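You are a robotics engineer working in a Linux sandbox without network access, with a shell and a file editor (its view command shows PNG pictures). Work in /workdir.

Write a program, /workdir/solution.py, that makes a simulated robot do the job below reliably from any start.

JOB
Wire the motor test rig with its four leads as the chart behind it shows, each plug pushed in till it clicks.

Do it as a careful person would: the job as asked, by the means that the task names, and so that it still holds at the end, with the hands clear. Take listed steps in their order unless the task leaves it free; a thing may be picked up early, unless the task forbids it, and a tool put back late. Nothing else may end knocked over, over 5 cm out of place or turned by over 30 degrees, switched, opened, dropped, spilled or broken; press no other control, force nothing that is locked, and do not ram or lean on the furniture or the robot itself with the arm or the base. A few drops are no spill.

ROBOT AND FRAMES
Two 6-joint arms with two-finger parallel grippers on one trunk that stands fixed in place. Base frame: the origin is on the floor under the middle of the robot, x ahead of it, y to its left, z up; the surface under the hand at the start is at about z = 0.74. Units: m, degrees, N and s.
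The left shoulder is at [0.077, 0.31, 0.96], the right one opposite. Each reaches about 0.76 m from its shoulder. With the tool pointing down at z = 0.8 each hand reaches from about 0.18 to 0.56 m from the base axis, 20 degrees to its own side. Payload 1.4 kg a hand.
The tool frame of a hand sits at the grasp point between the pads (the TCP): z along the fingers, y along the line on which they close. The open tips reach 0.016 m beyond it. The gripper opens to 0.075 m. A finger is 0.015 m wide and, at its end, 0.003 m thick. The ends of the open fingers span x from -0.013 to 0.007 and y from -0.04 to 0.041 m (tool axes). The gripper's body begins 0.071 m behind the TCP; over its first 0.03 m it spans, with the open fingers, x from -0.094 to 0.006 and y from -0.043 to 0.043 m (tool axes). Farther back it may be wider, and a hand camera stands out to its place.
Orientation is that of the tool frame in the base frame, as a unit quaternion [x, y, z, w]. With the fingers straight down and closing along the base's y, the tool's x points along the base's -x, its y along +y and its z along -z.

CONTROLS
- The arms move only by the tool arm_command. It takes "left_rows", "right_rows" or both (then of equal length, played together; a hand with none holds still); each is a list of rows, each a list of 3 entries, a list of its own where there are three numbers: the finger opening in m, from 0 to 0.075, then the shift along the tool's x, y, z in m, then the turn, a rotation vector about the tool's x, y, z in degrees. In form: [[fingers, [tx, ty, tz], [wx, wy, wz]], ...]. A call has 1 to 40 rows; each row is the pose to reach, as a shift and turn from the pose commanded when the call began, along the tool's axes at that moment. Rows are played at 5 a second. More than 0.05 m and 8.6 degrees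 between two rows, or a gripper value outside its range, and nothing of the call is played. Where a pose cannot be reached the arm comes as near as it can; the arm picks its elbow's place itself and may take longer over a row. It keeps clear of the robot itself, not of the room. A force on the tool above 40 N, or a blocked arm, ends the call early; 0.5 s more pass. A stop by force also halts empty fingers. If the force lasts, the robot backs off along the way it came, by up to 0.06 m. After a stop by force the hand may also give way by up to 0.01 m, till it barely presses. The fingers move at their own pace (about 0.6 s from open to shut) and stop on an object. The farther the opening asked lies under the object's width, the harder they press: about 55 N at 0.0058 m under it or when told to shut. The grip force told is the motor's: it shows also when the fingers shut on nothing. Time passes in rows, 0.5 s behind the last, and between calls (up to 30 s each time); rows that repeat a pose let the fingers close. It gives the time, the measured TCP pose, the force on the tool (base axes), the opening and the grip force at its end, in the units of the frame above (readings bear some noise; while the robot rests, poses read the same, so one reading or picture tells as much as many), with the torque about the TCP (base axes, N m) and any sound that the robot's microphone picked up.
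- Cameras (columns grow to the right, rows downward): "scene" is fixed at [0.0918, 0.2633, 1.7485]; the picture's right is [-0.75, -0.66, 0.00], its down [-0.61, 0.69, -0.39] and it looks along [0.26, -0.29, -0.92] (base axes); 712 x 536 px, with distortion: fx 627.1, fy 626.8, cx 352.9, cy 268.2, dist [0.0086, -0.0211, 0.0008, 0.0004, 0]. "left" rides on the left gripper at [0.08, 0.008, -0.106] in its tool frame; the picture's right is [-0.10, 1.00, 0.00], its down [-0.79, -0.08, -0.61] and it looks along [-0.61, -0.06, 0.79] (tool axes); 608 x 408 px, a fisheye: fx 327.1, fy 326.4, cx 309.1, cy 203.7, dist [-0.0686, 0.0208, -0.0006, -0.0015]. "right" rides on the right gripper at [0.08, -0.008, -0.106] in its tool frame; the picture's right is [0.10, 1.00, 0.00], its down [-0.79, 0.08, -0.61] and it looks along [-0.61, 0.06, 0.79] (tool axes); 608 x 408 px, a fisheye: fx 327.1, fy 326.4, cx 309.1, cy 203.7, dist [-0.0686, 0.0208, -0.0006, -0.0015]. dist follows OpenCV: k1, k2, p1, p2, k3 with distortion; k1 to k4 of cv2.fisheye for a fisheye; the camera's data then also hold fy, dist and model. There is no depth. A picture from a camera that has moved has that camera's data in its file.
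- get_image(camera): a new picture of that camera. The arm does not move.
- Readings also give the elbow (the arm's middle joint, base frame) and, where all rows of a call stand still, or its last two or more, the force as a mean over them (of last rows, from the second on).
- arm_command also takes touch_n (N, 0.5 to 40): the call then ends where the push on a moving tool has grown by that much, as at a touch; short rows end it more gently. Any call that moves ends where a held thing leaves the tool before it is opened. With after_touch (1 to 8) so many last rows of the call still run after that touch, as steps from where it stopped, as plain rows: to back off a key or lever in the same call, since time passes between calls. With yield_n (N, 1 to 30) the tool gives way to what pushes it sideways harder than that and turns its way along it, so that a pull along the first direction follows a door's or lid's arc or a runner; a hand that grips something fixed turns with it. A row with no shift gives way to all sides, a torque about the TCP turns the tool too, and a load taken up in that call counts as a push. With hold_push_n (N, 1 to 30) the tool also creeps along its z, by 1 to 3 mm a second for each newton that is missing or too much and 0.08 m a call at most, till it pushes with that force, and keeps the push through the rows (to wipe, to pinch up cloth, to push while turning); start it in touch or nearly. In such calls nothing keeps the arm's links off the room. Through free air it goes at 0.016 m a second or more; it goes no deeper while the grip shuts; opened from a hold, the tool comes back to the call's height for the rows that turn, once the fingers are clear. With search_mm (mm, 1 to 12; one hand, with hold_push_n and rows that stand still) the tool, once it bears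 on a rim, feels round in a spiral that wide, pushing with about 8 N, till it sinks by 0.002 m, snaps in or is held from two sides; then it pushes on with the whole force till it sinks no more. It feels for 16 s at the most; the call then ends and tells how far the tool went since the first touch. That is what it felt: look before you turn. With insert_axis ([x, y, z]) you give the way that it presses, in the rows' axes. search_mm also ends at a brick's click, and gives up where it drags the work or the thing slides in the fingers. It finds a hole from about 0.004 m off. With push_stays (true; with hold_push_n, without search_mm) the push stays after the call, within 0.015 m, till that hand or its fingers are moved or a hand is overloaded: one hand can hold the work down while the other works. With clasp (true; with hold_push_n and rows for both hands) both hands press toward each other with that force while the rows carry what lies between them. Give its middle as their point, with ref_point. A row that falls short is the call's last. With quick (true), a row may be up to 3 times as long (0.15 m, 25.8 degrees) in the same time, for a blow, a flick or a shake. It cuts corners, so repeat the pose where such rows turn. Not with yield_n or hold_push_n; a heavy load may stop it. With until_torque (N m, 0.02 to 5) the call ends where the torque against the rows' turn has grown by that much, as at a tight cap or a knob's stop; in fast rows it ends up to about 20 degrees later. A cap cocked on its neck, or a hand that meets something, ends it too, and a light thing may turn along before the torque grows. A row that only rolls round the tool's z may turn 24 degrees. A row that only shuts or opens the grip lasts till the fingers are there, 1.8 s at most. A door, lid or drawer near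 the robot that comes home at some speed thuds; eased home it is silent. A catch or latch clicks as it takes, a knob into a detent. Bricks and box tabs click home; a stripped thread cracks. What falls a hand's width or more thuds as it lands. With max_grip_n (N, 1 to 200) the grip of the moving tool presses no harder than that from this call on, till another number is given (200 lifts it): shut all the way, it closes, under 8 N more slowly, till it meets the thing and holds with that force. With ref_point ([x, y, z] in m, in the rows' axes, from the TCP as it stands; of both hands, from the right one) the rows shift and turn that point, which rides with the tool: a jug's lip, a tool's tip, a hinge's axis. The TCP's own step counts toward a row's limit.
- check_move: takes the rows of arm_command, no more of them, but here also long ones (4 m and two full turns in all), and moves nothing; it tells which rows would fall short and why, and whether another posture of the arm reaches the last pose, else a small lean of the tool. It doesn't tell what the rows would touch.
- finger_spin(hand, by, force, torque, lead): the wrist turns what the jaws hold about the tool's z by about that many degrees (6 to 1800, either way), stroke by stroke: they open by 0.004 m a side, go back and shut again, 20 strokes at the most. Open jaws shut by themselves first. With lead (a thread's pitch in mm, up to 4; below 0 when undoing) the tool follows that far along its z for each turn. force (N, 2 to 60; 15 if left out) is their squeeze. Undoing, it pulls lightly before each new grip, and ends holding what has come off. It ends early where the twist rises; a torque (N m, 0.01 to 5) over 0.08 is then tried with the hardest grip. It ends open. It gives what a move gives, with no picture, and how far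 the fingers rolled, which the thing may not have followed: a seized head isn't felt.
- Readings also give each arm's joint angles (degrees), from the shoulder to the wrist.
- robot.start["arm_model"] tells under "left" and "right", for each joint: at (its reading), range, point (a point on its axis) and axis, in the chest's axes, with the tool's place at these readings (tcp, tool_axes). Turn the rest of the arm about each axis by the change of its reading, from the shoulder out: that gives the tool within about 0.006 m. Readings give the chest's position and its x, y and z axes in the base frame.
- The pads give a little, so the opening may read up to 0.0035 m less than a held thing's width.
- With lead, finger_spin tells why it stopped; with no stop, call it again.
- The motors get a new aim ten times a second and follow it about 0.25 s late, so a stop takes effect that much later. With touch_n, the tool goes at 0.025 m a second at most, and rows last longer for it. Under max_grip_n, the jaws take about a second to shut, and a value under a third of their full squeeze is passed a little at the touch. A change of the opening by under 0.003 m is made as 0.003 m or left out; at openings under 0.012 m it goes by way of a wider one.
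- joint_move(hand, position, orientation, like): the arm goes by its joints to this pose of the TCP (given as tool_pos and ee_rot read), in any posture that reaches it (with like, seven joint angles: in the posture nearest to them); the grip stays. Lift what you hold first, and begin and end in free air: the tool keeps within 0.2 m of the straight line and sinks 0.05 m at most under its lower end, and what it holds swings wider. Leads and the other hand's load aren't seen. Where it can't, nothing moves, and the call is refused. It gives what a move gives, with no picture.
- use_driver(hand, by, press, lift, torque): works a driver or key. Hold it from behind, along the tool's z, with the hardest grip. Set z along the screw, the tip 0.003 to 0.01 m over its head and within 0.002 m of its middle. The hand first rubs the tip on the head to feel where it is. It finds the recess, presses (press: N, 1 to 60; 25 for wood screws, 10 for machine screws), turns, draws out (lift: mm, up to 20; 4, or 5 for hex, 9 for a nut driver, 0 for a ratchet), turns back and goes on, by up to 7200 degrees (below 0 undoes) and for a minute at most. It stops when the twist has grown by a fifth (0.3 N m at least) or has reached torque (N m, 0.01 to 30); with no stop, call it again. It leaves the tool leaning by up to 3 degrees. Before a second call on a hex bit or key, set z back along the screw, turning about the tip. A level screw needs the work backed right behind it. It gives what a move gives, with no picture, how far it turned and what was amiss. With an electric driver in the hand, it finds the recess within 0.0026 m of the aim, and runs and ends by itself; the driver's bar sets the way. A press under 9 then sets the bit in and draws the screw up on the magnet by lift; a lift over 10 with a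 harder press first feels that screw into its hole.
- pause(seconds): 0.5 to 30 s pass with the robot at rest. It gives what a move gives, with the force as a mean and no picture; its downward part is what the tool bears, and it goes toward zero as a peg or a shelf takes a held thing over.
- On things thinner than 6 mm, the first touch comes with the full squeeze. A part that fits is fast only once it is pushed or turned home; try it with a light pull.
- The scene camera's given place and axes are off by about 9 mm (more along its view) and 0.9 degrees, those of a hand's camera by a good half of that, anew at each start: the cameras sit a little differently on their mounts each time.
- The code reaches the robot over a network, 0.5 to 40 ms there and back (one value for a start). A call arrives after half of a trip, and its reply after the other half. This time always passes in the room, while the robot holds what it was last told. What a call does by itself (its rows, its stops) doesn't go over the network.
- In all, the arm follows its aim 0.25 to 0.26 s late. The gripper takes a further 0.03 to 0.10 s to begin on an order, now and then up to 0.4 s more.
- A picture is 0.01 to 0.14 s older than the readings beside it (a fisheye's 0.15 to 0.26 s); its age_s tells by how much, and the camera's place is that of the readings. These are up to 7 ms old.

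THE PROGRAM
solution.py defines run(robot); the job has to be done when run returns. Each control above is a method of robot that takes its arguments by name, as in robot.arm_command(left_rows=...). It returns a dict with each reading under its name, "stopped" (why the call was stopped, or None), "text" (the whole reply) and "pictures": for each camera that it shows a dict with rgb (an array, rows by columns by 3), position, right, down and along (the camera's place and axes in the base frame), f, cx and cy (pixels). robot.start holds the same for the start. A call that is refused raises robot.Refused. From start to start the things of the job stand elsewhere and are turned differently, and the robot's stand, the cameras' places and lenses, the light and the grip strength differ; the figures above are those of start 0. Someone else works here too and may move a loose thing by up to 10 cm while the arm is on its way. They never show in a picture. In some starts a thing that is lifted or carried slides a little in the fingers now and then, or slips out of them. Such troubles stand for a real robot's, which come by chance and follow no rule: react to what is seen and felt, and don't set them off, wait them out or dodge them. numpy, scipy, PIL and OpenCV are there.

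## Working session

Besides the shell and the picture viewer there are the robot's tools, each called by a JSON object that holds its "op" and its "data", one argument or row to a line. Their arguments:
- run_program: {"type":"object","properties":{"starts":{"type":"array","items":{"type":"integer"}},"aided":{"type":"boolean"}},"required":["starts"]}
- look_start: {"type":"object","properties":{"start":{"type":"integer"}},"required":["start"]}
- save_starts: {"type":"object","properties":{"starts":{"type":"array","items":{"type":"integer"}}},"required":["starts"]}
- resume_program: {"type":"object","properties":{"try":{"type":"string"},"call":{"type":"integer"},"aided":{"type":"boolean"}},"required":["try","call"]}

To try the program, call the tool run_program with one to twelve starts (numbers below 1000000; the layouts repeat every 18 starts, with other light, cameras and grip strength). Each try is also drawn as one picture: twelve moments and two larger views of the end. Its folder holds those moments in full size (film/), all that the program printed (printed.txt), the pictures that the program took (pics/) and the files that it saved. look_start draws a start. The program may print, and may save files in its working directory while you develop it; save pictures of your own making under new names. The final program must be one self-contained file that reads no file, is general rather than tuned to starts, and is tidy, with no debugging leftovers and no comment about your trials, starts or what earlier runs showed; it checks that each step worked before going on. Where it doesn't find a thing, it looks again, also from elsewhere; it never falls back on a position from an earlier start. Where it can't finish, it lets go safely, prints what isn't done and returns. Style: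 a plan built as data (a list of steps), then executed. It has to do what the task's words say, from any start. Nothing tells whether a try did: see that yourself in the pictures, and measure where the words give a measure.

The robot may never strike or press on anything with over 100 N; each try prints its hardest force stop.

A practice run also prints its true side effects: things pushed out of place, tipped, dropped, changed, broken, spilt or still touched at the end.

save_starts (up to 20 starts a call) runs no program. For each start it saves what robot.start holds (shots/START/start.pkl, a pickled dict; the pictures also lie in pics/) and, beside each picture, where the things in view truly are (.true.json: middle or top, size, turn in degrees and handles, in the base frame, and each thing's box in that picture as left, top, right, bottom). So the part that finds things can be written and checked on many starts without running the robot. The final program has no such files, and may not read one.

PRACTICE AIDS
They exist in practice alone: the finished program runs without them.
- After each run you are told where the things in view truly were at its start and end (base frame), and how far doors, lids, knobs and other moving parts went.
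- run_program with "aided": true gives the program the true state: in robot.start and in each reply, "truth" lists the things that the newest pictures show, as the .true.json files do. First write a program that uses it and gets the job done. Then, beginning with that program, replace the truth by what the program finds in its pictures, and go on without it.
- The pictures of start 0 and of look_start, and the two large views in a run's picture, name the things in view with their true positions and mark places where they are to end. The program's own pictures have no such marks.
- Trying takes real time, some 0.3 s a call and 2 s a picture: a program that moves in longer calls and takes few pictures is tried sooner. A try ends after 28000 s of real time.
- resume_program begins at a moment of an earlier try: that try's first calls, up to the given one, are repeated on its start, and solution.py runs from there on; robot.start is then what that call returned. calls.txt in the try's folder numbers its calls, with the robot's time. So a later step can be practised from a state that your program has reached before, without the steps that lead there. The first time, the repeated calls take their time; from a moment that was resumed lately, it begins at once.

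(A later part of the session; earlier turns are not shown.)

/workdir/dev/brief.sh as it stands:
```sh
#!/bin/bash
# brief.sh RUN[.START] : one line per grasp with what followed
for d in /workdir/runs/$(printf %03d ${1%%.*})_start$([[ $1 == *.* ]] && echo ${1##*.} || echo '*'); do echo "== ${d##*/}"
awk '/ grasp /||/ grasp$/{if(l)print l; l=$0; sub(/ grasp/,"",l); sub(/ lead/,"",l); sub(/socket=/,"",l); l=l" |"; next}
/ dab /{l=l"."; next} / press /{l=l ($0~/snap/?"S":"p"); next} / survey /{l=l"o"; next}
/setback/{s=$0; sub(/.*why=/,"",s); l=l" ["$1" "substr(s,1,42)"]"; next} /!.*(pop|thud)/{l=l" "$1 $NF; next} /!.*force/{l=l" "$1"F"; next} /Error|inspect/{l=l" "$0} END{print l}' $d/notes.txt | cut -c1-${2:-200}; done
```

```bash
cd /workdir/dev; ./brief.sh 27 220
```

```text
== 027_start18
oo
8 power right at(-83,-199,-8) H25/-20 op41 as0 enNone c1.03 to(-83,-170,-5) room |oo
34 motor right at(-117,167,-20) H38/-24 op41 as0 enNone c0.33 STAND IN |....pSpo
71 motor right at(-140,43,76) H38/-24 op41 as0 enNone c0.62 DRIVER MOTOR |..ppSpo
102 supply left at(-42,94,11) H38/-24 op41 as0 enNone c0.17 SUPPLY OUT |..ppSpo
135 supply left at(-50,83,-38) H32/-23 op41 as0 enNone c0.17 METER IN |.pSpo
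162 signal left at(-109,-69,9) H38/-24 op32 as0 enNone c0.11 THROTTLE OUT |..pSpo
193 signal left at(-115,-64,-62) H38/-24 op32 as0 enNone c0.12 DRIVER SIGNAL |..pSpo
222 power right at(-83,-171,-4) H32/-23 op41 as0 en0 c0.30 METER OUT |...pSpo
253 power left at(-92,-179,-64) H38/-24 op41 as0 en-12 c0.21 DRIVER POWER |...pSpoooooo 300 inspect gaps=0.0 -0.2 -0.7 -0.3 -1.0 -0.5 -0.3 -0.5
== 027_start20
oo
8 power right at(-145,-216,-25) H0/-15 op41 as0 enNone c1.03 to(-121,-234,-15) room |o
28 power right at(-108,-157,-7) H0/-15 op41 as0 enNone c0.98 to(-108,-170,-4) room |oo
46 motor right at(-59,175,-1) H38/-24 op41 as0 enNone c0.18 STAND IN |.pppSpo
80 motor right at(-103,-66,61) H32/-23 op41 as0 enNone c0.47 DRIVER MOTOR |...ppSpo
119 supply left at(-96,85,-12) H38/-24 op41 as0 enNone c0.14 SUPPLY OUT |.pSpo
144 supply left at(-103,51,-60) H32/-23 op41 as0 enNone c0.15 METER IN |....pSpo
175 signal left at(-83,-38,-28) H38/-24 op32 as0 enNone c0.07 THROTTLE OUT |...pSpo
213 signal left at(-123,-79,-68) H38/-24 op32 as0 enNone c0.22 DRIVER SIGNAL |...pSpo
244 power right at(-106,-170,-4) H32/-23 op34 as0 en0 c0.44 METER OUT |....p...pSpo
287 power right at(-95,-183,-62) H32/-23 op41 as0 en-4 c0.32 DRIVER POWER |..pSpoooooo 330 inspect gaps=-0.0 -0.4 -0.6 -0.2 -1.0 -0.5 -0.2 -0.8
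== 027_start22
oo
8 motor right at(-109,174,-10) H38/-24 op41 as0 enNone c0.26 STAND IN |....ppSpo
44 motor right at(-143,-66,65) H32/-23 op29 as0 enNone c0.63 DRIVER MOTOR |....pSpo
77 supply left at(-100,88,-4) H38/-24 op41 as0 enNone c0.24 SUPPLY OUT | !87F [87 the left arm was stopped]o
92 supply left at(-99,88,-4) H32/-23 op41 as0 enNone c0.25 SUPPLY OUT |..pSpo
120 supply left at(-100,51,-59) H38/-24 op41 as0 enNone c0.30 METER IN |..ppSpo
150 signal left at(-80,-27,25) H38/-24 op32 as0 enNone c0.10 THROTTLE OUT |...pSpo
182 signal left at(-68,-67,-50) H38/-24 op32 as0 enNone c0.15 DRIVER SIGNAL |..pSpo
211 power left at(-87,-173,-16) H44/-24 op34 as0 en-4 c0.35 METER OUT |.pSpo
243 power left at(-85,-175,-52) H38/-24 op41 as0 en-12 c0.24 DRIVER POWER |..pSpoooooo 292 inspect gaps=1.9 0.3 -0.4 -0.2 -1.0 -0.5 -0.1 -0.4ppppppoooooo 332 inspect gaps=0.3 0.4 -0.5 -0.4 -0.9 -0.4 -0.1 -0.4
== 027_start26
oo
8 power right at(-128,-199,-0) H0/-15 op41 as0 enNone c1.00 to(-120,-226,-0) room |o
25 power right at(-129,-139,10) H0/-15 op41 as0 enNone c0.97 to(-120,-165,6) room |oo
44 motor right at(-91,115,-13) H38/-24 op41 as0 enNone c0.17 STAND IN |...pSpo
75 motor right at(-142,-51,70) H38/-24 op41 as0 enNone c1.36 DRIVER MOTOR |..p.pSpo
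109 supply left at(-98,12,-1) H38/-24 op41 as0 enNone c0.15 SUPPLY OUT |..pSpo
141 supply left at(-88,57,-53) H32/-23 op41 as0 enNone c0.19 METER IN |.pSpo
168 signal left at(-107,-69,-8) H38/-24 op32 as0 enNone c0.12 THROTTLE OUT |..p..pppSpo
213 signal left at(-110,-69,-62) H38/-24 op32 as0 enNone c0.13 DRIVER SIGNAL |.pSpo
242 power left at(-120,-167,4) H44/-24 op41 as0 en0 c0.39 METER OUT | [251 the plug isn't where it was seen]o
256 power left at(-120,-164,4) H38/-24 op34 as0 en0 c0.46 METER OUT | !260F [260 the left arm was stopped]o
266 power left at(-119,-175,0) H38/-24 op41 as0 en4 c0.58 METER OUT | [282 the left hand didn't get where it was sent]o
291 power left at(-108,-145,7) H38/-24 op41 as0 en-16 c0.27 METER OUT | [314 the left hand didn't get where it was sent]o
323 power left at(-101,-114,12) H44/-24 op41 as0 en40 c0.22 DRIVER POWER |..pSpo
364 power right at(-33,-187,-25) H38/-24 op41 as0 en4 c0.43 METER OUT | !378F....pppppppp....p....p....p..p..p....p....p....p....p...p...p....p [542 the plug didn't go into METER OUT] !544popoooooo 563 inspect gaps=1000.
563 power right at(-25,-183,-27) H38/-24 op29 as0 en-12 c0.55 METER OUT |.pSpoooooo 602 inspect gaps=1.5 -0.7 -0.2 -0.8 -0.2 0.6 -0.9
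602 motor right at(-18,-204,-38) H38/-24 op29 as0 enNone c0.62 STAND IN |..ppSpoooooo 645 inspect gaps=2.1 -0.3 -0.2 -0.8 -0.2 0.5 -0.1 -0.3ppppppoooooo 682 inspect gaps=0.5 -0.2 -0.0 -0.9 -0.2 0.3 -0.4 -0.4
== 027_start28
oo
8 power right at(-83,-201,7) H0/-15 op41 as0 enNone c1.09 to(-83,-166,4) room |oo
28 motor right at(-65,177,2) H38/-24 op41 as0 enNone c0.23 STAND IN |.ppSpo
58 motor right at(-144,-89,60) H32/-23 op34 as0 enNone c0.60 DRIVER MOTOR |.pSpo
92 supply left at(-124,89,27) H38/-24 op41 as0 enNone c0.19 SUPPLY OUT |.pSpo
121 supply left at(-80,64,-50) H32/-23 op41 as0 enNone c0.21 METER IN |.ppSpo
151 signal left at(-48,-53,13) H38/-24 op32 as0 enNone c0.11 THROTTLE OUT |...pSpo
185 signal right at(-73,-58,-49) H38/-24 op32 as0 enNone c0.18 DRIVER SIGNAL |...pSpo
217 power right at(-79,-165,5) H32/-23 op41 as0 en0 c0.26 METER OUT |....p..pSpo
258 power right at(-92,-178,-64) H38/-24 op41 as0 en-12 c0.23 DRIVER POWER |....p....p...p....p...p....p...pppppppp...p....p [389 the plug doesn't sit well in the fingers]o
398 power right at(-84,-165,-57) H32/-23 op41 as0 en-24 c0.33 DRIVER POWER |.pSpoooooo 440 inspect gaps=-0.0 0.9 -0.6 -0.1 -1.7 -0.6 0.1 -1.0
== 027_start29
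oo
8 power right at(-68,-218,-20) H25/-20 op41 as0 enNone c0.98 to(-71,-174,-12) room |oo
28 motor right at(-135,140,-5) H32/-23 op41 as0 enNone c0.81 STAND IN | !40thud [40 the fingers don't hold the plug as they sh]o
45 motor right at(-119,143,-5) H38/-24 op29 as0 enNone c0.37 STAND IN |.pSpo
77 motor right at(-148,-51,63) H32/-23 op41 as0 enNone c0.77 DRIVER MOTOR |.pSpo
107 supply left at(-63,66,-32) H38/-24 op41 as0 enNone c0.21 SUPPLY OUT |.ppSpo
136 supply left at(-81,49,-57) H32/-23 op41 as0 enNone c0.17 METER IN |.pSpo
161 signal left at(-82,-21,13) H38/-24 op32 as0 enNone c0.07 THROTTLE OUT |....pSpo
196 signal left at(-77,-70,-52) H38/-24 op32 as0 enNone c0.16 DRIVER SIGNAL |.pSpo
223 power right at(-69,-172,-8) H32/-23 op41 as0 en0 c0.25 METER OUT |....pSpo
257 power right at(-103,-174,-67) H38/-24 op41 as0 en-16 c0.26 DRIVER POWER |..pSpoooooo 300 inspect gaps=-0.0 -0.2 -0.6 0.1 -1.1 -0.2 -0.0 -0.2
== 027_start30
oo
8 motor right at(-74,141,-5) H38/-24 op41 as0 enNone c0.17 STAND IN |.ppSpo
38 motor right at(-141,-75,59) H32/-23 op29 as0 enNone c0.66 DRIVER MOTOR |..pSpo
67 supply left at(-79,75,15) H38/-24 op41 as0 enNone c0.15 SUPPLY OUT |..pSpo
96 supply left at(-83,68,-47) H32/-23 op41 as0 enNone c0.22 METER IN |.pSpo
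121 signal left at(-42,-25,24) H38/-24 op32 as0 enNone c0.11 THROTTLE OUT |..pSpo
151 signal right at(-55,-51,-46) H38/-24 op32 as0 enNone c0.15 DRIVER SIGNAL |..pSpo
178 power left at(-106,-170,-3) H44/-24 op34 as0 en0 c0.38 METER OUT | [194 the left hand didn't get where it was sent]o
203 power right at(-94,-149,-3) H38/-24 op41 as0 en-20 c0.31 METER OUT |....pSpo
242 DRIVER POWER |
242 DRIVER POWER |oooooo 256 inspect gaps=1.3 0.8 -1.0 -0.3 -1.0 -0.6 -0.4
256 DRIVER POWER |
256 DRIVER POWER |
256 DRIVER POWER |
256 DRIVER POWER |
== 027_start31
oo
8 motor right at(-95,111,-10) H38/-24 op41 as0 enNone c0.15 STAND IN |.pppSpo
43 motor right at(-130,-74,65) H38/-24 op41 as0 enNone c1.30 DRIVER MOTOR |...p...ppSpo
86 supply left at(-48,68,1) H38/-24 op41 as0 enNone c0.12 SUPPLY OUT |..ppSpo
121 supply left at(-74,64,-48) H32/-23 op41 as0 enNone c0.17 METER IN |...pSpo
152 signal left at(-69,-49,-27) H38/-24 op32 as0 enNone c0.08 THROTTLE OUT |....pSpo
186 signal left at(-91,-73,-58) H38/-24 op32 as0 enNone c0.13 DRIVER SIGNAL |...pSpo
217 power left at(-123,-166,10) H38/-24 op41 as0 en0 c0.67 METER OUT | [236 the left hand didn't get where it was sent]o
247 power right at(-109,-155,9) H32/-23 op41 as0 en-8 c0.50 METER OUT |....pSpo
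284 power right at(-65,-138,-39) H38/-24 op41 as0 en40 c0.26 DRIVER POWER | [292 the plug isn't where it was seen]o
296 power right at(-84,-176,-57) H32/-23 op41 as0 en-12 c0.33 DRIVER POWER |.p...pSpoooooo 349 inspect gaps=2.1 2.9 -1.2 -0.1 -0.7 -0.3 0.2 -0.5ppppppppppppoooooo 409 inspect gaps=0.6 0.9 -1.3 -0.4 -0.8 -0.6 -0.5 -0.5
== 027_start33
oo
8 power right at(-66,-184,9) H25/-20 op41 as0 enNone c0.98 to(-70,-165,6) room |oo
27 motor right at(-74,174,20) H38/-24 op41 as0 enNone c0.53 STAND IN |...pSpo
59 motor right at(-76,-81,46) H32/-23 op29 as0 enNone c0.67 DRIVER MOTOR |...ppSpo
95 supply left at(-74,62,-11) H38/-24 op41 as0 enNone c0.17 SUPPLY OUT |..pSpo
123 supply left at(-88,56,-53) H32/-23 op41 as0 enNone c0.21 METER IN |.pSpo
149 signal left at(-55,-65,-15) H38/-24 op32 as0 enNone c0.09 THROTTLE OUT |..pSpo
180 signal right at(-99,-67,-59) H32/-23 op32 as0 enNone c0.19 DRIVER SIGNAL |....pSpo
212 power right at(-67,-166,4) H38/-24 op41 as0 en0 c0.20 METER OUT |...pSpo
243 power right at(-79,-179,-60) H38/-24 op41 as0 en-8 c0.22 DRIVER POWER |...pSpoooooo 288 inspect gaps=0.2 -0.2 -0.6 -0.3 -0.9 -0.7 -0.6 -0.5
== 027_start34
oo
8 power right at(-133,-218,-22) H0/-15 op41 as0 enNone c0.95 to(-121,-233,-13) room |o
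25 power right at(-107,-161,-10) H0/-15 op41 as0 enNone c0.95 to(-106,-171,-6) room |oo
44 motor left at(-45,167,4) H44/-24 op41 as0 enNone c0.61 STAND IN |...pSpo
74 motor right at(-135,-25,73) H32/-23 op41 as0 enNone c1.14 DRIVER MOTOR |..ppSpo
109 supply left at(-69,67,2) H38/-24 op41 as0 enNone c0.15 SUPPLY OUT |.pSpo
134 supply left at(-87,56,-54) H32/-23 op41 as0 enNone c0.20 METER IN |...pSpo
163 signal left at(-105,-46,24) H38/-24 op32 as0 enNone c0.09 THROTTLE OUT |.pSpo
192 signal left at(-87,-72,-58) H38/-24 op32 as0 enNone c0.14 DRIVER SIGNAL | [209 something keeps the fingers from getting d]o
214 signal left at(-87,-72,-57) H44/-24 op32 as0 enNone c0.28 DRIVER SIGNAL |..pSpo
243 power left at(-107,-170,-9) H38/-24 op41 as0 en-4 c0.19 METER OUT | [258 the left hand didn't get where it was sent]o
267 power left at(-95,-149,-9) H44/-24 op41 as0 en-24 c0.29 METER OUT | [277 the plug isn't where it was seen]o
282 power left at(-95,-149,-9) H32/-23 op41 as0 en-24 c0.23 METER OUT |...pppppppp....p....p..pSpo
364 power right at(-51,-120,-29) H32/-23 op41 as0 en24 c0.27 DRIVER POWER | [372 the plug isn't where it was seen]o
376 power right at(-67,-159,-48) H38/-24 op41 as0 en56 c0.19 DRIVER POWER | [384 the plug isn't where it was seen]o
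388 power right at(-72,-171,-51) H38/-24 op41 as0 en-20 c0.18 DRIVER POWER | !399pop [407 something keeps the fingers from getting d]oooooo 423 inspect gaps=1.9 12.7 -0.3 0.1 -0.9 -0.6 -0.2 [425 the plug isn't where it w
429 power right at(-81,-166,-56) H32/-23 op41 as0 en-20 c0.28 DRIVER POWER |....p....p...pSpoooooo 498 inspect gaps=2.2 1000.0 -0.2 0.0 -1.0 -1.1 -0.3 -0.8ppppppo
526 motor right at(-57,-195,-8) H38/-24 op41 as0 en32 c0.51 DRIVER MOTOR | [542 something keeps the fingers from getting d] !543popoooooo 558 inspect gaps=1000.0 -0.9 -0.2 -0.8 -1.1 -0.6 -0.8o
560 motor right at(-19,-174,43) H38/-24 op35 as4 enNone c1.45 DRIVER MOTOR |..pSpo
591 motor right at(-75,-212,-39) H32/-23 op41 as0 enNone c0.15 STAND IN |.pSpoooooo 629 inspect gaps=-0.3 0.1 -1.1 -1.3 -0.2 -0.2 -0.3 0.1
== 027_start35
oo
8 power right at(-56,-196,16) H25/-20 op41 as0 enNone c1.01 to(-70,-221,10) room |o
24 power right at(-78,-142,15) H25/-20 op41 as0 enNone c0.98 to(-77,-163,9) room |oo
49 motor right at(-100,184,-17) H38/-24 op41 as0 enNone c0.64 STAND IN |.pSpo
77 motor right at(-147,-63,65) H32/-23 op34 as0 enNone c0.51 DRIVER MOTOR |.pSpo
104 supply left at(-79,58,4) H38/-24 op41 as0 enNone c0.20 SUPPLY OUT |....pSpo
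136 supply right at(-85,58,-52) H32/-23 op41 as0 enNone c0.23 METER IN |..pSpo
168 signal left at(-60,-39,12) H38/-24 op32 as0 enNone c0.11 THROTTLE OUT |..pSpo
199 signal right at(-78,-59,-51) H32/-23 op32 as0 enNone c0.18 DRIVER SIGNAL |.pSpo
224 power right at(-76,-160,9) H32/-23 op41 as0 en0 c0.28 METER OUT |....pSpo
257 power left at(-74,-182,-57) H44/-24 op41 as0 en-12 c0.22 DRIVER POWER |....ppSpoooooo 308 inspect gaps=0.1 -0.3 0.0 -0.1 -0.9 -0.8 -0.2 -0.7
```

```bash
cd /workdir/dev; python calls.py 27.30 186 203 | cut -c1-260; grep -n "^19[0-9]\|^20[0-3]" /workdir/runs/027_start30/notes.txt | cut -c1-220; cat calls.py
```

```text
186 l 3 g0.034 op0.0335 [-130. -168.   28.] [ 66.  68.  52.  37. 126.  53.] [-0.  2.  3.]  
188 l 5 g0.034 op0.0335 [-131. -165.   17.] [ 65.  69.  52.  37. 126.  53.] [-5. 11.  2.]  
190 l 4 g0.000 op0.0197 [-131. -167.   18.] [ 65.  70.  51.  38. 125.  53.] [-5. 14.  2.]  
191 l 9 g0.000 op0.0197 [-153. -161.   34.] [ 67.  66.  53.  43. 126.  56.] [ 0.  1. -5.]  
193 l 22 g0.000 op0.0197 [-57. -10.  56.] [ 48.  38. 112. -15. 116.  36.] [-2. -3.  4.]  
194 l 4 g0.000 op0.0197 [-49.  -4.  69.] [ 47.  36. 112. -15. 116.  35.] [  4. -12.  -4.]  
195 l 4 g0.000 op0.0197 [-49.  -3.  69.] [ 47.  36. 112. -15. 116.  35.] [  3. -11.  -4.]  
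196 l 19 g0.000 op0.0197 [-133. -152.   34.] [ 67.  61.  68.  24. 134.  53.] [ 0. -1.  3.]  
198 l 6 g0.000 op0.0197 [-118. -145.   17.] [ 65.  63.  68.  22. 133.  50.] [-6. 10.  5.]  
199 l 4 g0.046 op0.0456 [-118. -144.   14.] [ 65.  64.  68.  21. 133.  50.] [-4.  9.  4.]  
200 l 5 g0.046 op0.0456 [-129. -128.   58.] [ 66.  57.  68.  32. 134.  51.] [ 3. -5. -4.]  
201 l 26 g0.046 op0.0456 [-223.  481.  247.] [-32.   8.  95.  80.  90. -33.] [-5. -3. -4.]  
202 r 16 g0.070 op0.0703 [-150. -142.  234.] [22. 18. 86. 77. 88. 21.] [-7. -4. -3.]  
94:190 grip opening=0.0197
95:192 held m13 share=0.672 hidden=0.0111 moved[3.6 6.  0.2] [-0.2  0.1 -0.8] T[-0.8  0.1  2. ] 2 89
96:194 setback why=the left hand didn't get where it was sent
97:203 survey m11 pow(-96,-202,0) pow(-94,-149,-3)
98:203 grasp power lead right at(-94,-149,-3) H38/-24 op41 as0 en-20 c0.31 socket=METER OUT
from xlib import *
run=rundir(sys.argv[1]); D=run_log(run); a,b=int(sys.argv[2]),int(sys.argv[3]); o=origin_of(int(run.split('start')[-1]))
for n in range(a,b+1):
    name,kw,r=D['calls'][n-1]
    if name!='arm_command': continue
    s=list(kw)[0][:-5]; rows=kw[s+'_rows']; R=Rotation.from_quat(r[s+'_ee_rot']).as_matrix()
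    print(n,s[0],len(rows),'g%.3f'%rows[0][0],'op%.4f'%r[s+'_opening'],((np.array(r[s+'_tool_pos'])-o)*1000).round(),np.round(np.delete(r[s+'_joint angles'],2)),np.round(r[s+'_ft_force']),(r['stopped'] or '')[:40],r.get('heard',''))
```

```bash
cd /workdir/dev; cat p1_rigdata.py p2_rig.py p3_solids.py p4_plugs.py
```

```text
# ---------------------------------------------------------------- the rig
# Rig frame: x = 0 on the modules' front and growing into them, y = 0 in their middle, z = 0 on the table.

SOCKET_HEIGHT = 0.0407
SOCKETS = {"SUPPLY OUT": 0.209, "THROTTLE OUT": 0.134, "METER IN": 0.075, "METER OUT": 0.025,
           "DRIVER SIGNAL": -0.030, "DRIVER POWER": -0.080, "DRIVER MOTOR": -0.130, "STAND IN": -0.2056}

# left end, right end, top, colour of the front, colour of the top
MODULES = [(0.250, 0.168, 0.0828, (93, 92, 94), (165, 158, 160)), (0.163, 0.105, 0.0708, (38, 59, 90), (80, 105, 152)),
           (0.100, 0.000, 0.0708, (31, 69, 66), (66, 120, 120)), (-0.005, -0.155, 0.0708, (37, 36, 35), (80, 78, 77)),
           (-0.160, -0.250, 0.0708, (148, 144, 133), (222, 210, 200))]
BASE_COLOUR, TABLE_COLOUR, CHART_COLOUR = (105, 86, 60), (127, 135, 120), (208, 194, 181)

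CHART_FOOT, CHART_LEAN = np.array([0.1098, 0.0, 0.0743]), 25.2

# The lettering, line by line: face, level on that face, letter height, and each word's middle (y) and width.
LETTERING = [
    ("front", 0.0606, 0.0088, [("OUT", 0.209, 0.026), ("OUT", 0.134, 0.026), ("IN", 0.075, 0.0123),
                               ("OUT", 0.025, 0.026), ("IN", -0.2056, 0.0123)]),
    ("front", 0.0606, 0.0075, [("SIGNAL", -0.0297, 0.040), ("POWER", -0.0798, 0.040), ("MOTOR", -0.1298, 0.040)]),
    ("top", 0.0087, 0.0072, [("OUT", 0.2091, 0.021), ("OUT", 0.1341, 0.021), ("IN", 0.0751, 0.010),
                             ("OUT", 0.0251, 0.021), ("IN", -0.2056, 0.010), ("SIGNAL", -0.0298, 0.037),
                             ("POWER", -0.0798, 0.037), ("MOTOR", -0.1298, 0.037)]),
    ("top", 0.0237, 0.0100, [("SUPPLY", 0.2088, 0.051), ("METER", 0.0501, 0.051), ("DRIVER", -0.0799, 0.051),
                             ("STAND", -0.2052, 0.051)]),
    ("top", 0.0237, 0.0070, [("THROTTLE", 0.1341, 0.051)]),
    ("chart", 0.0904, 0.0153, [("SUPPLY", 0.1246, 0.089), ("OUT", 0.0526, 0.0469), ("METER", -0.0557, 0.0778),
                               ("IN", -0.1116, 0.0222)]),
    ("chart", 0.0664, 0.0139, [("METER", 0.1338, 0.0705), ("OUT", 0.0721, 0.0425), ("DRIVER", -0.0280, 0.0761),
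                               ("POWER", -0.1092, 0.0761)]),
    ("chart", 0.0428, 0.0124, [("THROTTLE", 0.1213, 0.0963), ("OUT", 0.0502, 0.0381), ("DRIVER", -0.0387, 0.0682),
                               ("SIGNAL", -0.1108, 0.0682)]),
    ("chart", 0.0190, 0.0150, [("DRIVER", 0.1277, 0.0825), ("MOTOR", 0.0407, 0.0813), ("STAND", -0.0802, 0.0752),
                               ("IN", -0.1338, 0.0218)]),
]
LETTER_WIDTHS = {"I": 278, "M": 833, "W": 944, "O": 778, "G": 778, "E": 667, "P": 667, "S": 667, "V": 667,
                 "Y": 667, "L": 611, "T": 611}


@dataclass
class Mark:
    """A word on the rig or its chart: its look, and where its middle lies."""
    name: str
    face: str
    middle: np.ndarray
    down: np.ndarray
    texel: float
    look: np.ndarray


def draw_word(word, width, height, texel):
    """The word in white on black, with a margin, at this size of a texel."""
    cells = np.array([LETTER_WIDTHS.get(letter, 722) for letter in word], float)
    fine = 80 / height
    size = np.array([round(width / texel) + 4, round(height / texel) + 6])
    canvas = np.zeros(np.rint(size[::-1] * texel * fine).astype(int), np.uint8)
    middles = canvas.shape[1] / 2 + (np.cumsum(cells) - cells / 2 - cells.sum() / 2) * width * fine / cells.sum()
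    for letter, middle in zip(word, middles):
        glyph = np.zeros((160, 160), np.uint8)
        cv2.putText(glyph, letter, (30, 110), cv2.FONT_HERSHEY_SIMPLEX, 3.1, 255, 16)
        x, y, w, h = cv2.boundingRect(glyph)
        left, top = round(middle - w / 2), (canvas.shape[0] - h) // 2
        canvas[top:top + h, left:left + w] |= glyph[y:y + h, x:x + w]
    return cv2.resize(canvas, tuple(size), interpolation=cv2.INTER_AREA).astype(np.float32)


@lru_cache(None)
def rig_marks():
    marks = []
    chart_up = turn("y", CHART_LEAN)[:, 2]
    for face, level, height, words in LETTERING:
        for word, y, width in words:
            top = next((m[2] for m in MODULES if m[1] < y < m[0]), 0)
            middle, down = {"front": ([0, y, level], [0, 0, -1]), "top": ([level, y, top], [-1, 0, 0]),
                            "chart": (CHART_FOOT + level * chart_up + [0, y, 0], -chart_up)}[face]
            ink = -1 if face == "chart" or y < MODULES[-1][0] else 1
            texel = height / 12
            marks.append(Mark(word, face, np.array(middle, float), np.array(down, float), texel,
                              ink * draw_word(word, width, height, texel)))
    return marks


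@lru_cache(None)
def rig_colours():
    """Points on the rig and around it, with the tones to expect there."""
    points, colours = [], []
    for index, y in enumerate(np.arange(-0.258, 0.259, 0.004)):
        stagger = (index * 0.382) % 1
        for left, right, top, front_colour, top_colour in MODULES:
            if right < y < left:
                points += [(0, y, 0.013 + 0.018 * stagger), (0, y, 0.050), (0.003 + 0.03 * stagger, y, top)]
                colours += [front_colour, front_colour, top_colour]
        points += [(-0.006, y, 0.001 + 0.011 * stagger), (-0.008 - 0.025 * stagger, y, 0)]
        colours += [BASE_COLOUR, TABLE_COLOUR]
        if -0.16 < y < 0.24 and index % 2:
            points.append(CHART_FOOT + [0.003, y, 0.006])
            colours.append(CHART_COLOUR)
    return np.array(points, np.float32), tones(colours)


def rough_camera(view, guess, cover):
    """Search round the guess for the camera pose that makes the rig's colours fit the picture best."""
    points, expected = rig_colours()
    image = tones(cv2.GaussianBlur(view.rgb, (0, 0), 1.2))
    scale = np.array([0.14, 0.14, 0.45], np.float32)

    def costs(steps):
        axes = (Rotation.from_rotvec(steps[:, :3]).as_matrix() @ guess[:3, :3]).astype(np.float32)
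        pixels = view.pixels((points - (guess[:3, 3] + steps[:, 3:])[:, None].astype(np.float32)) @ axes)
        seen = view.shows(pixels)
        misfit = (sample(image, pixels) - expected) / scale
        misfit -= (misfit * seen[..., None]).sum(1, keepdims=True) / np.maximum(seen.sum(1), 1)[:, None, None]
        return np.where(seen, 1 - np.exp(-(misfit ** 2).sum(-1)), 0.5).mean(1)

    return nudged(guess, search(costs, cover, 0.001)[0])


def match_mark(view, camera, mark, reach):
    """Find a mark within `reach` texels of where it should be: its pixel, and that pixel's weights."""
    right = np.array([0.0, -1.0, 0.0])
    ends = view.project(mark.middle + mark.texel * np.array([[0, 0, 0], right, mark.down]), camera)
    stretch = (ends[1:] - ends[0]).T
    facing = np.cross(mark.down, right) @ (camera[:3, 3] - mark.middle) > 0
    if not facing or not view.shows(ends[0]) or abs(np.linalg.det(stretch)) < 1e-3:
        return None
    texels_per_pixel = np.linalg.norm(np.linalg.inv(stretch), axis=1)
    if texels_per_pixel.max() > 3.2:
        return None
    rows, columns = mark.look.shape
    across = (np.arange(columns + 2 * reach) - (columns - 1) / 2 - reach) * mark.texel
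    along = (np.arange(rows + 2 * reach) - (rows - 1) / 2 - reach) * mark.texel
    pixels = view.project(mark.middle + across[None, :, None] * right + along[:, None, None] * mark.down, camera)
    if view.shows(pixels[reach:-reach, reach:-reach]).mean() < 0.85:
        return None
    look = cv2.GaussianBlur(mark.look, (0, 0), 0.9 * texels_per_pixel[0], sigmaY=0.9 * texels_per_pixel[1])
    score = cv2.matchTemplate(sample(view.grey, pixels), look, cv2.TM_CCOEFF_NORMED)
    row, column = np.unravel_index(score.argmax(), score.shape)
    if score[row, column] < 0.68 or not (0 < row < 2 * reach and 0 < column < 2 * reach):
        return None
    shift = np.array([column - reach + peak_offset(score[row, column - 1:column + 2]),
                      row - reach + peak_offset(score[row - 1:row + 2, column])]) * mark.texel
    return view.project(mark.middle + shift[0] * right + shift[1] * mark.down, camera), float(score[row, column])


def peak_offset(three):
    return 0.5 * (three[0] - three[2]) / min(three[0] - 2 * three[1] + three[2], -1e-6)


def fine_camera(view, guess, cover, camera):
    """Refine `camera` on the rig's lettering. Gives the pose, its covariance and the marks that agree with it."""
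    for reach, tolerance in ((20, 10), (8, 4), (4, 2)):
        found = [(mark, match_mark(view, camera, mark, reach)) for mark in rig_marks()]
        found = [(mark, hit[0]) for mark, hit in found if hit]
        if len(found) < 3:
            return guess, cover, []
        points, pixels = np.array([m.middle for m, _ in found]), np.array([p for _, p in found])
        noise = np.array([{"front": 0.2, "top": 0.35, "chart": 0.4}[m.face] for m, _ in found])[:, None]
        step, rest = fit(lambda step: (view.project(points, nudged(guess, step)) - pixels) / noise,
                          difference(camera, guess), cover, tolerance, 10)
        camera = nudged(guess, step)
        errors = np.linalg.norm(view.project(points, camera) - pixels, axis=1)
        agreed = [pair for pair, error in zip(found, errors) if error < 1.2]
    return camera, rest, agreed


# ---------------------------------------------------------------- solids and their outlines

class Solid:
    """A convex body: the hull of its corners, grown all round by `rounding`."""

    def __init__(self, corners, rounding=0.0):
        self.corners, self.rounding = np.array(corners, float), rounding
        hull = ConvexHull(self.corners)
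        self.planes = np.unique(hull.equations.round(6), axis=0)
        edges = [(np.delete(hull.simplices[face], k), hull.equations[[face, other]])
                 for face, others in enumerate(hull.neighbors) for k, other in enumerate(others)
                 if face < other and hull.equations[face, :3] @ hull.equations[other, :3] < 0.99999]
        self.ends = self.corners[np.array([ends for ends, _ in edges])]
        self.sides = np.array([sides for _, sides in edges])

    def hides(self, eye, points, margin=0.0):
        """Which points the body, grown by a margin, covers when seen from the eye."""
        height = self.planes[:, :3] @ eye + self.planes[:, 3] - margin - self.rounding
        rate = (points - eye) @ self.planes[:, :3].T
        crossing = -height / np.where(np.abs(rate) < 1e-12, 1e-12, rate)
        return np.where(rate < 0, crossing, 0).max(-1) < np.where(rate >= 0, crossing, 1).min(-1)

    def edges(self, eye, spacing):
        """Points along the edges that show: where, which way the edge runs, and whether it is part of the outline."""
        facing = self.sides[..., :3] @ eye + self.sides[..., 3] > 0
        sharp = (self.sides[:, 0, :3] * self.sides[:, 1, :3]).sum(1) < 0.5
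        outline = facing[:, 0] != facing[:, 1]
        rows = []
        for index in np.flatnonzero(outline | facing.all(1) & sharp):
            (a, b), ridge = self.ends[index], unit(self.sides[index, :, :3].sum(0))
            if np.cross(a - eye, b - a) @ ridge < 0:
                a, b = b, a
            out = self.rounding * (unit(np.cross(a - eye, b - a)) if outline[index] else ridge)
            count = max(1, round(np.linalg.norm(b - a) / spacing))
            rows += [np.r_[a + out + (b - a) * (k + 0.5) / count, unit(b - a), outline[index]] for k in range(count)]
        rows = np.array(rows)
        return rows[:, :3], rows[:, 3:6], rows[:, 6] > 0

    def cover(self, view, place):
        """The body's outline in a picture, as a polygon; `place` is its pose in the camera's axes."""
        along = np.linspace(0, 1, 6)[:, None, None]
        pixels = view.pixels(apply(place, self.ends[:, 0] * along + self.ends[:, 1] * (1 - along)))
        return cv2.convexHull(np.rint(pixels.reshape(-1, 2)).astype(np.int32))


def block(xs, ys, zs, rounding=0.0):
    xs, ys, zs = np.array([xs, ys, zs]) + [rounding, -rounding]
    return Solid([(x, y, z) for x in xs for y in ys for z in zs], rounding)


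def rod(sections, rounding=0.0):
    """A round body along x, from its core's radius at several places."""
    angles = np.radians(np.arange(0, 360, 15))
    return Solid([(x, r * np.cos(a), r * np.sin(a)) for x, r in sections for a in angles], rounding)


def edge_normals(view, place, points, tangents):
    """Pixels of edge points, and the edges' outward directions there."""
    pixels = view.pixels(apply(place, points))
    along = unit(view.pixels(apply(place, points + 1e-4 * tangents)) - pixels)
    return pixels, np.c_[-along[:, 1], along[:, 0]]


def edge_offsets(view, pixels, normals, reach, liking):
    """How far out along its normal each edge really lies, and how clear it is. `liking` rates inner and outer colours."""
    steps = np.arange(-reach - 1.5, reach + 1.6, 0.5)
    profile = sample(view.rgb, pixels[:, None] + normals[:, None] * steps[:, None])
    inner, outer = profile[:, :-6], profile[:, 6:]
    change = outer - inner
    steepness = ((profile[:, 4:-2] - profile[:, 2:-4]) * unit(change)).sum(-1)
    clarity = steepness * liking(inner, outer)
    best = (clarity * np.exp(-0.5 * (steps[3:-3] / reach) ** 2)).argmax(1)
    row = np.arange(len(pixels))
    rises = (np.diff(profile[row[:, None], best[:, None] + np.arange(7)], axis=1) * change[row, best, None]).sum(-1)
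    rises = np.maximum(rises, 0) ** 2 + 1e-9
    return steps[3 + best] + rises @ np.arange(-1.25, 1.3, 0.5) / rises.sum(1), clarity[row, best]


def showing_edges(parts, eye, spacing):
    """The edge points of these bodies that none of the others hides, with the number of the body they belong to."""
    found = []
    for index, part in enumerate(parts):
        points, tangents, outline = part.edges(eye, spacing)
        shows = ~np.any([other.hides(eye, points, 2e-4) for other in parts if other is not part], axis=0)
        found.append((points[shows], tangents[shows], outline[shows], np.full(shows.sum(), index)))
    return [np.concatenate(column) for column in zip(*found)]


# ---------------------------------------------------------------- the hand

# A finger's cross-sections from tip to root, in tool axes with its pad at y = 0: z, the inner and outer y of the
# face toward the camera, and the x and y of the far edge.
FINGER = [(0.016, 0.0, 0.00266, -0.0047, 0.0), (0.002, 0.0, 0.0052, -0.0175, 0.0),
          (-0.011, 0.0009, 0.0075, -0.0294, 0.0009), (-0.049, 0.004, 0.0234, -0.067, 0.004),
          (-0.066, 0.005, 0.0245, -0.085, 0.005)]
FINGER_BACK = 0.0065
RAIL = ((-0.094, 0.007), (-0.038, 0.038), (-0.100, -0.0635))


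@lru_cache(64)
def gripper(opening):
    """The pieces of the two fingers at this opening, and the rail they ride on."""
    rings = [np.array([(FINGER_BACK, inner, z), (FINGER_BACK, outer, z), (x, y, z), (x, y + 0.001, z)])
             for z, inner, outer, x, y in FINGER]
    return [Solid((np.r_[a, b] + [0, opening / 2, 0]) * [1, side, 1])
            for a, b in zip(rings, rings[1:]) for side in (1, -1)] + [block(*RAIL)]


def hand_mask(view, mount, opening):
    mask = np.zeros(view.grey.shape, np.uint8)
    for part in gripper(round(opening, 4)):
        cv2.fillConvexPoly(mask, part.cover(view, inverse(mount)), 1)
    return cv2.dilate(mask, np.ones((3, 3))) > 0


def find_mount(view, guess, cover, opening):
    """The camera's pose in the tool frame, from the outline of the fingers: pose, covariance, share that agrees."""
    points, tangents, outline, _ = showing_edges(gripper(round(opening, 4)), guess[:3, 3], 0.001)
    use = outline & (points[:, 2] > -0.045)
    points, tangents = points[use], tangents[use]
    normals = edge_normals(view, inverse(guess), points, tangents)[1]
    light = np.log(cv2.GaussianBlur(view.grey, (0, 0), 1.5) + 12)

    def costs(shifts):
        pixels = view.project(points[::2] - shifts[:, None], guess)
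        inner, outer = sample(light, pixels - 2.5 * normals[::2]), sample(light, pixels + 2.5 * normals[::2])
        return -np.clip(outer - inner, -0.5, 0.5).mean(1)

    def darker_inside(inner, outer):
        return inner.mean(-1) < 0.7 * outer.mean(-1)

    step = np.r_[0, 0, 0, search(costs, cover[3:, 3:], 0.001, rounds=25)[0]]
    for reach in (4, 2, 2):
        pixels, normals = edge_normals(view, inverse(nudged(guess, step)), points, tangents)
        offsets, clarity = edge_offsets(view, pixels, normals, reach, darker_inside)
        found, weight = pixels + normals * offsets[:, None], (clarity > 6)[:, None] / 1.5

        def misfit(step):
            return ((view.project(points, nudged(guess, step)) - found) * normals).sum(1, keepdims=True) * weight

        step, rest = fit(misfit, step, cover, 0.15 * reach)
    return nudged(guess, step), rest, np.mean((clarity > 6) & (np.abs(offsets) < 1))


# ---------------------------------------------------------------- the plugs
# Plug frame: the origin on the axis where the nose leaves the body, x along the nose, z across the flat side.

@dataclass(frozen=True)
class Kind:
    """A kind of lead: the hues of its plugs and cord, the size of body and nose, and how round their edges are."""
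    name: str
    hue: tuple
    cord_hue: tuple
    round: bool
    body: tuple
    nose: tuple
    rounding: tuple


# A hue is an angle on the colour circle, how far it may be off, and how strong the colour usually is.
RED = Kind("red", (70, 19, 0.45), (3, 13, 0.45), False, (0.028, 0.021, 0.0108), (0.010, 0.018, 0.0078), (0.001, 0.0007))
BLUE = Kind("blue", (-121, 22, 0.33), (-121, 22, 0.3), True, (0.028, 0.012, 0.012), (0.014, 0.0035, 0.0035), (0.0005, 0.0015))
BLACK = Kind("black", (30, 16, 0.42), None, False, (0.028, 0.021, 0.0108), (0.010, 0.018, 0.006), (0.001, 0.0007))
KINDS = (RED, BLUE, BLACK)
SLEEVE = 0.008
EDGE_NOISE = 1.2
LYING_DOUBT = spread((7, 7, 6), (0.005, 0.005, 0.0035))


@lru_cache(None)
def plug_parts(kind):
    """Body, nose and the cord's sleeve."""
    (length, width, height), (nose, nose_width, nose_height), (body_round, nose_round) = kind.body, kind.nose, kind.rounding
    sleeve = rod([(-length, 0.004), (-length - SLEEVE, 0.003)])
    if kind.round:
        return [rod([(x, width / 2 - body_round) for x in (body_round - length, -body_round)], body_round),
                rod([(x, nose_width / 2 - nose_round) for x in (0, nose - nose_round)], nose_round), sleeve]
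    return [block((-length, 0), (-width / 2, width / 2), (-height / 2, height / 2), body_round),
            block((-0.002, nose), (-nose_width / 2, nose_width / 2), (-nose_height / 2, nose_height / 2), nose_round), sleeve]


def tint(rgb, hue):
    """How strongly pixels have this hue: 0 not at all, 1 as strongly as is usual."""
    angle, width, usual = hue
    a, b = rgb[..., 0] - rgb[..., 1], rgb[..., 1] - rgb[..., 2]
    off = (np.degrees(np.arctan2(b, a)) - angle + 180) % 360 - 180
    return np.exp(-(off / width) ** 4) * np.hypot(a, b) / (rgb.max(axis=-1) + 12) / usual


def likeness(rgb, hue):
    return np.clip(2 * tint(rgb, hue) - 0.7, 0, 1)


def plug_edges(view, camera, kind, place, hand):
    """The visible outline of a plug's coloured part: points, their pixels, outward normals and share of the outline.

    `hand` is None, or the opening of the fingers that hold the plug.
    """
    parts, eye = plug_parts(kind), apply(inverse(place), camera[:3, 3])
    points, tangents, outline, part = showing_edges(parts, eye, 0.001)
    pixels, normals = edge_normals(view, inverse(camera) @ place, points, tangents)
    if kind.round:
        use = outline & (part == 0)
    else:
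        beyond = points + 0.05 * unit(points - eye)
        use = outline & ((part == 0) & ~parts[1].hides(eye, beyond) | (part == 1) & ~parts[0].hides(eye, beyond))
    if hand is None:
        use &= view.shows(pixels)
    else:
        use &= ~np.any([piece.hides(camera[:3, 3], apply(place, points), -0.0003)
                        for piece in gripper(round(hand, 4))[:4]], axis=0)
    lengths = np.linalg.norm(view.project(apply(place, points + 0.001 * tangents), camera) - pixels, axis=1)
    return points[use], pixels[use], normals[use], lengths[use]


def rough_plug(view, camera, kind, guess, cover, hand=None):
    """Search round the guess for the pose at which the plug's outline parts its colour from the rest."""
    points, _, normals, lengths = plug_edges(view, camera, kind, guess, hand)
    if len(points) < 10:
        return guess
    image = cv2.GaussianBlur(np.minimum(tint(view.rgb, kind.hue), 1), (0, 0), 1.5)

    def costs(steps):
        turned = np.einsum("nij,pj->npi", Rotation.from_rotvec(steps[:, :3]).as_matrix() @ guess[:3, :3], points)
        pixels = view.project(turned + guess[:3, 3] + steps[:, None, 3:], camera)
        return (sample(image, pixels + 2.5 * normals) - sample(image, pixels - 2.5 * normals)) @ lengths / lengths.sum()

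    return nudged(guess, search(costs, cover, 0.002, 500, 30)[0])


def plug_evidence(view, camera, kind, place, reach, hand):
    """The plug's edge points, the pixels where they are found, the edges' normals and how much each one counts."""
    points, pixels, normals, lengths = plug_edges(view, camera, kind, place, hand)
    if not len(points):
        return points, pixels, normals, lengths

    def liking(inner, outer):
        inside, outside = tint(inner, kind.hue), tint(outer, kind.hue)
        return np.clip(2.5 * inside - 0.4, 0, 1) * np.clip(0.35 + 2 * (inside - outside), 0.1, 1)

    offsets, clarity = edge_offsets(view, pixels, normals, reach, liking)
    return points, pixels + normals * offsets[:, None], normals, np.clip(clarity / 8 - 0.3, 0, 1) * np.sqrt(lengths / 2.5)


def edge_errors(view, camera, guess, step, points, found, normals):
    """How far out of the found edges a plug's points lie after this step.

    Blur makes a plug look a little larger or smaller than it is; that is the step's seventh entry, in pixels.
    """
    pixels = view.project(apply(nudged(guess, step[:6]), points), camera)
    return ((pixels - found) * normals).sum(1, keepdims=True) + step[6]


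def fine_plug(view, camera, kind, guess, cover, place, hand=None):
    """Refine `place` on the plug's edges: pose, covariance, and the share of the edges that are where they should be."""
    for reach in (5, 3, 2, 2):
        *edges, weight = plug_evidence(view, camera, kind, place, reach, hand)
        if weight.sum() < 5:
            return guess, cover, 0.0
        step, rest = fit(lambda step: edge_errors(view, camera, guess, step, *edges) * weight[:, None] / EDGE_NOISE,
                         np.r_[difference(place, guess), 0], block_diag(cover, 0.4 ** 2), 0.3 * reach / EDGE_NOISE)
        place = nudged(guess, step[:6])
    errors = edge_errors(view, camera, guess, step, *edges)[:, 0]
    return place, rest[:6, :6], float(np.mean((weight > 0.15) & (np.abs(errors) < 0.8)))


def find_held(view, mount, kind, taken, opening):
    """The pose of a plug in the tool frame, and the share of its edges that agree. It was gripped in the pose `taken`.

    A picture says little about the plug's distance, so that is left nearly as it was.
    """
    ray, axes = unit(taken[:3, 3] - mount[:3, 3]), taken[:3, :3]
    across, cover = np.eye(3) - np.outer(ray, ray), spread((1 if kind.round else 6, 5, 1.5), (0.003, 0.0007, 0.003))
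    cover[:3, :3] = axes @ cover[:3, :3] @ axes.T
    cover[3:, 3:] = across @ cover[3:, 3:] @ across + 0.0015 ** 2 * np.outer(ray, ray)
    starts = (taken, rough_plug(view, mount, kind, taken, cover, opening))
    place, _, share = max((fine_plug(view, mount, kind, taken, cover, start, opening) for start in starts), key=lambda hit: hit[2])
    return place, share


def hidden_share(view, kind, place):
    """How much of the top of a held flat plug is hidden by something of another colour."""
    top = [[(along * -kind.body[0], across * kind.body[1], kind.body[2] / 2) for along in np.linspace(0.3, 0.95, 6)]
           for across in np.linspace(-0.42, 0.42, 15)]
    return float(np.mean(sample(tint(view.rgb, kind.hue), view.project(apply(place, top))) < 0.3))


def find_seated(view, kind, home):
    """How far a plug stands out of the socket at `home`: None if the picture doesn't show it, infinite if there is no plug."""
    if not view.shows(view.project(apply(home, list(product((0, -0.02, -0.045), (-0.012, 0.012), (0,)))))).all():
        return None
    points, _, normals, lengths = plug_edges(view, view.pose, kind, home, None)
    rear, gaps = points[:, 0] < -0.012, np.arange(-0.004, 0.016, 0.001)
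    colour = np.minimum(tint(view.rgb, kind.hue) * view.rgb.max(axis=-1) / np.median(view.grey), 1)
    pixels = view.project(apply(home, points[rear] - gaps[:, None, None] * (1, 0, 0)))
    contrast = sample(colour, pixels - 1.5 * normals[rear]) - sample(colour, pixels + 1.5 * normals[rear])
    scores = np.average(contrast, axis=1, weights=lengths[rear])
    if scores.max() < 0.3:
        return np.inf
    step = np.r_[0, 0, 0, -max(gaps[scores.argmax()], 0), 0, 0, 0]
    for reach in (3, 2, 2):
        points, found, normals, weight = plug_evidence(view, view.pose, kind, nudged(home, step[:6]), reach, None)
        weight = (weight * (points[:, 0] < -0.012) / 0.6)[:, None]
        step = fit(lambda step: edge_errors(view, view.pose, home, step, points, found, normals) * weight, step,
                   block_diag(spread((1, 1.5, 3), (0.004, 0.0005, 0.0003)), 0.3 ** 2), 0.5 * reach)[0]
    return -step[3]


def silhouette(view, parts, place, grow=0):
    mask = np.zeros(view.grey.shape, np.uint8)
    for part in parts:
        cv2.fillConvexPoly(mask, part.cover(view, inverse(view.pose) @ place), 1)
    return cv2.dilate(mask, np.ones((2 * grow + 1, 2 * grow + 1))) > 0


def cord_likeness(view, kind):
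    """How much each pixel looks like this kind's cord; a black one is whatever is dull and much darker than around."""
    if kind.cord_hue:
        return likeness(view.rgb, kind.cord_hue)
    around = cv2.medianBlur(np.clip(view.grey, 0, 255).astype(np.uint8), 25) + 12.0
    dark = np.clip(2.5 * np.log(around / (view.grey + 12)) - 0.7, 0, 1)
    return (dark * np.exp(-(tones(view.rgb)[..., :2] ** 2).sum(-1) / 0.47 ** 2)).astype(np.float32)


def lying(kind, x, y, heading):
    """The pose of a plug that lies flat on the table with the middle of its body at this place."""
    return pose(turn("z", heading), (x, y, kind.body[2] / 2)) @ pose(None, (kind.body[0] / 2, 0, 0))


def best_lying(view, kind, colour, cord, spots):
    """Of all headings and these pixels for its middle, the one that fits a plug best: score and pose."""
    middle = view.on_level(spots.mean(axis=0), kind.body[2] / 2)[0]
    shifts = (spots - view.project(middle))[:, None]
    tail = np.outer(np.arange(-0.052, -0.037, 0.002), (1, 0, 0))
    best = (0.0, None)
    for heading in range(0, 360, 12):
        place = lying(kind, *middle[:2], heading)
        points, tangents, outline, part = showing_edges(plug_parts(kind), apply(inverse(place), view.pose[:3, 3]), 0.003)
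        use = outline & (part <= (0 if kind.round else 1))
        pixels, normals = edge_normals(view, inverse(view.pose) @ place, points[use], tangents[use])
        inner, outer = (sample(colour, pixels + way * 1.8 * normals + shifts) for way in (-1, 1))
        scores = (inner - 0.6 * outer).mean(1) + 0.25 * sample(cord, view.project(apply(place, tail)) + shifts).mean(1)
        if scores.max() > best[0]:
            found = view.on_level(spots[scores.argmax()], kind.body[2] / 2)[0]
            best = (scores.max(), lying(kind, *found[:2], heading))
    return best


def find_plugs(view, kind, region):
    """The plugs of a kind that lie in this region of a placed picture: score, pose and covariance, best first."""
    colour = likeness(view.rgb, kind.hue) * region
    cord = cv2.dilate(cord_likeness(view, kind), np.ones((3, 3)))
    found = []
    while len(found) < 6:
        depth = cv2.distanceTransform((colour > 0.5).astype(np.uint8), cv2.DIST_L2, 3)
        _, deepest, _, peak = cv2.minMaxLoc(depth)
        if deepest < 2.8:
            break
        blobs = cv2.connectedComponents((depth > 0.55 * deepest).astype(np.uint8))[1]
        blob = blobs == blobs[peak[::-1]]
        spots = np.argwhere(blob)[:, ::-1].astype(float)
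        score, place = best_lying(view, kind, colour, cord, spots[::1 + len(spots) // 500])
        if score > 0.5:
            place, doubt, _ = fine_plug(view, view.pose, kind, place, LYING_DOUBT, place)
            found.append((score, place, doubt))
            blob = silhouette(view, plug_parts(kind), place, 1)
        colour[blob] = 0
        colour[peak[::-1]] = 0
    return sorted(found, key=lambda hit: -hit[0])
```

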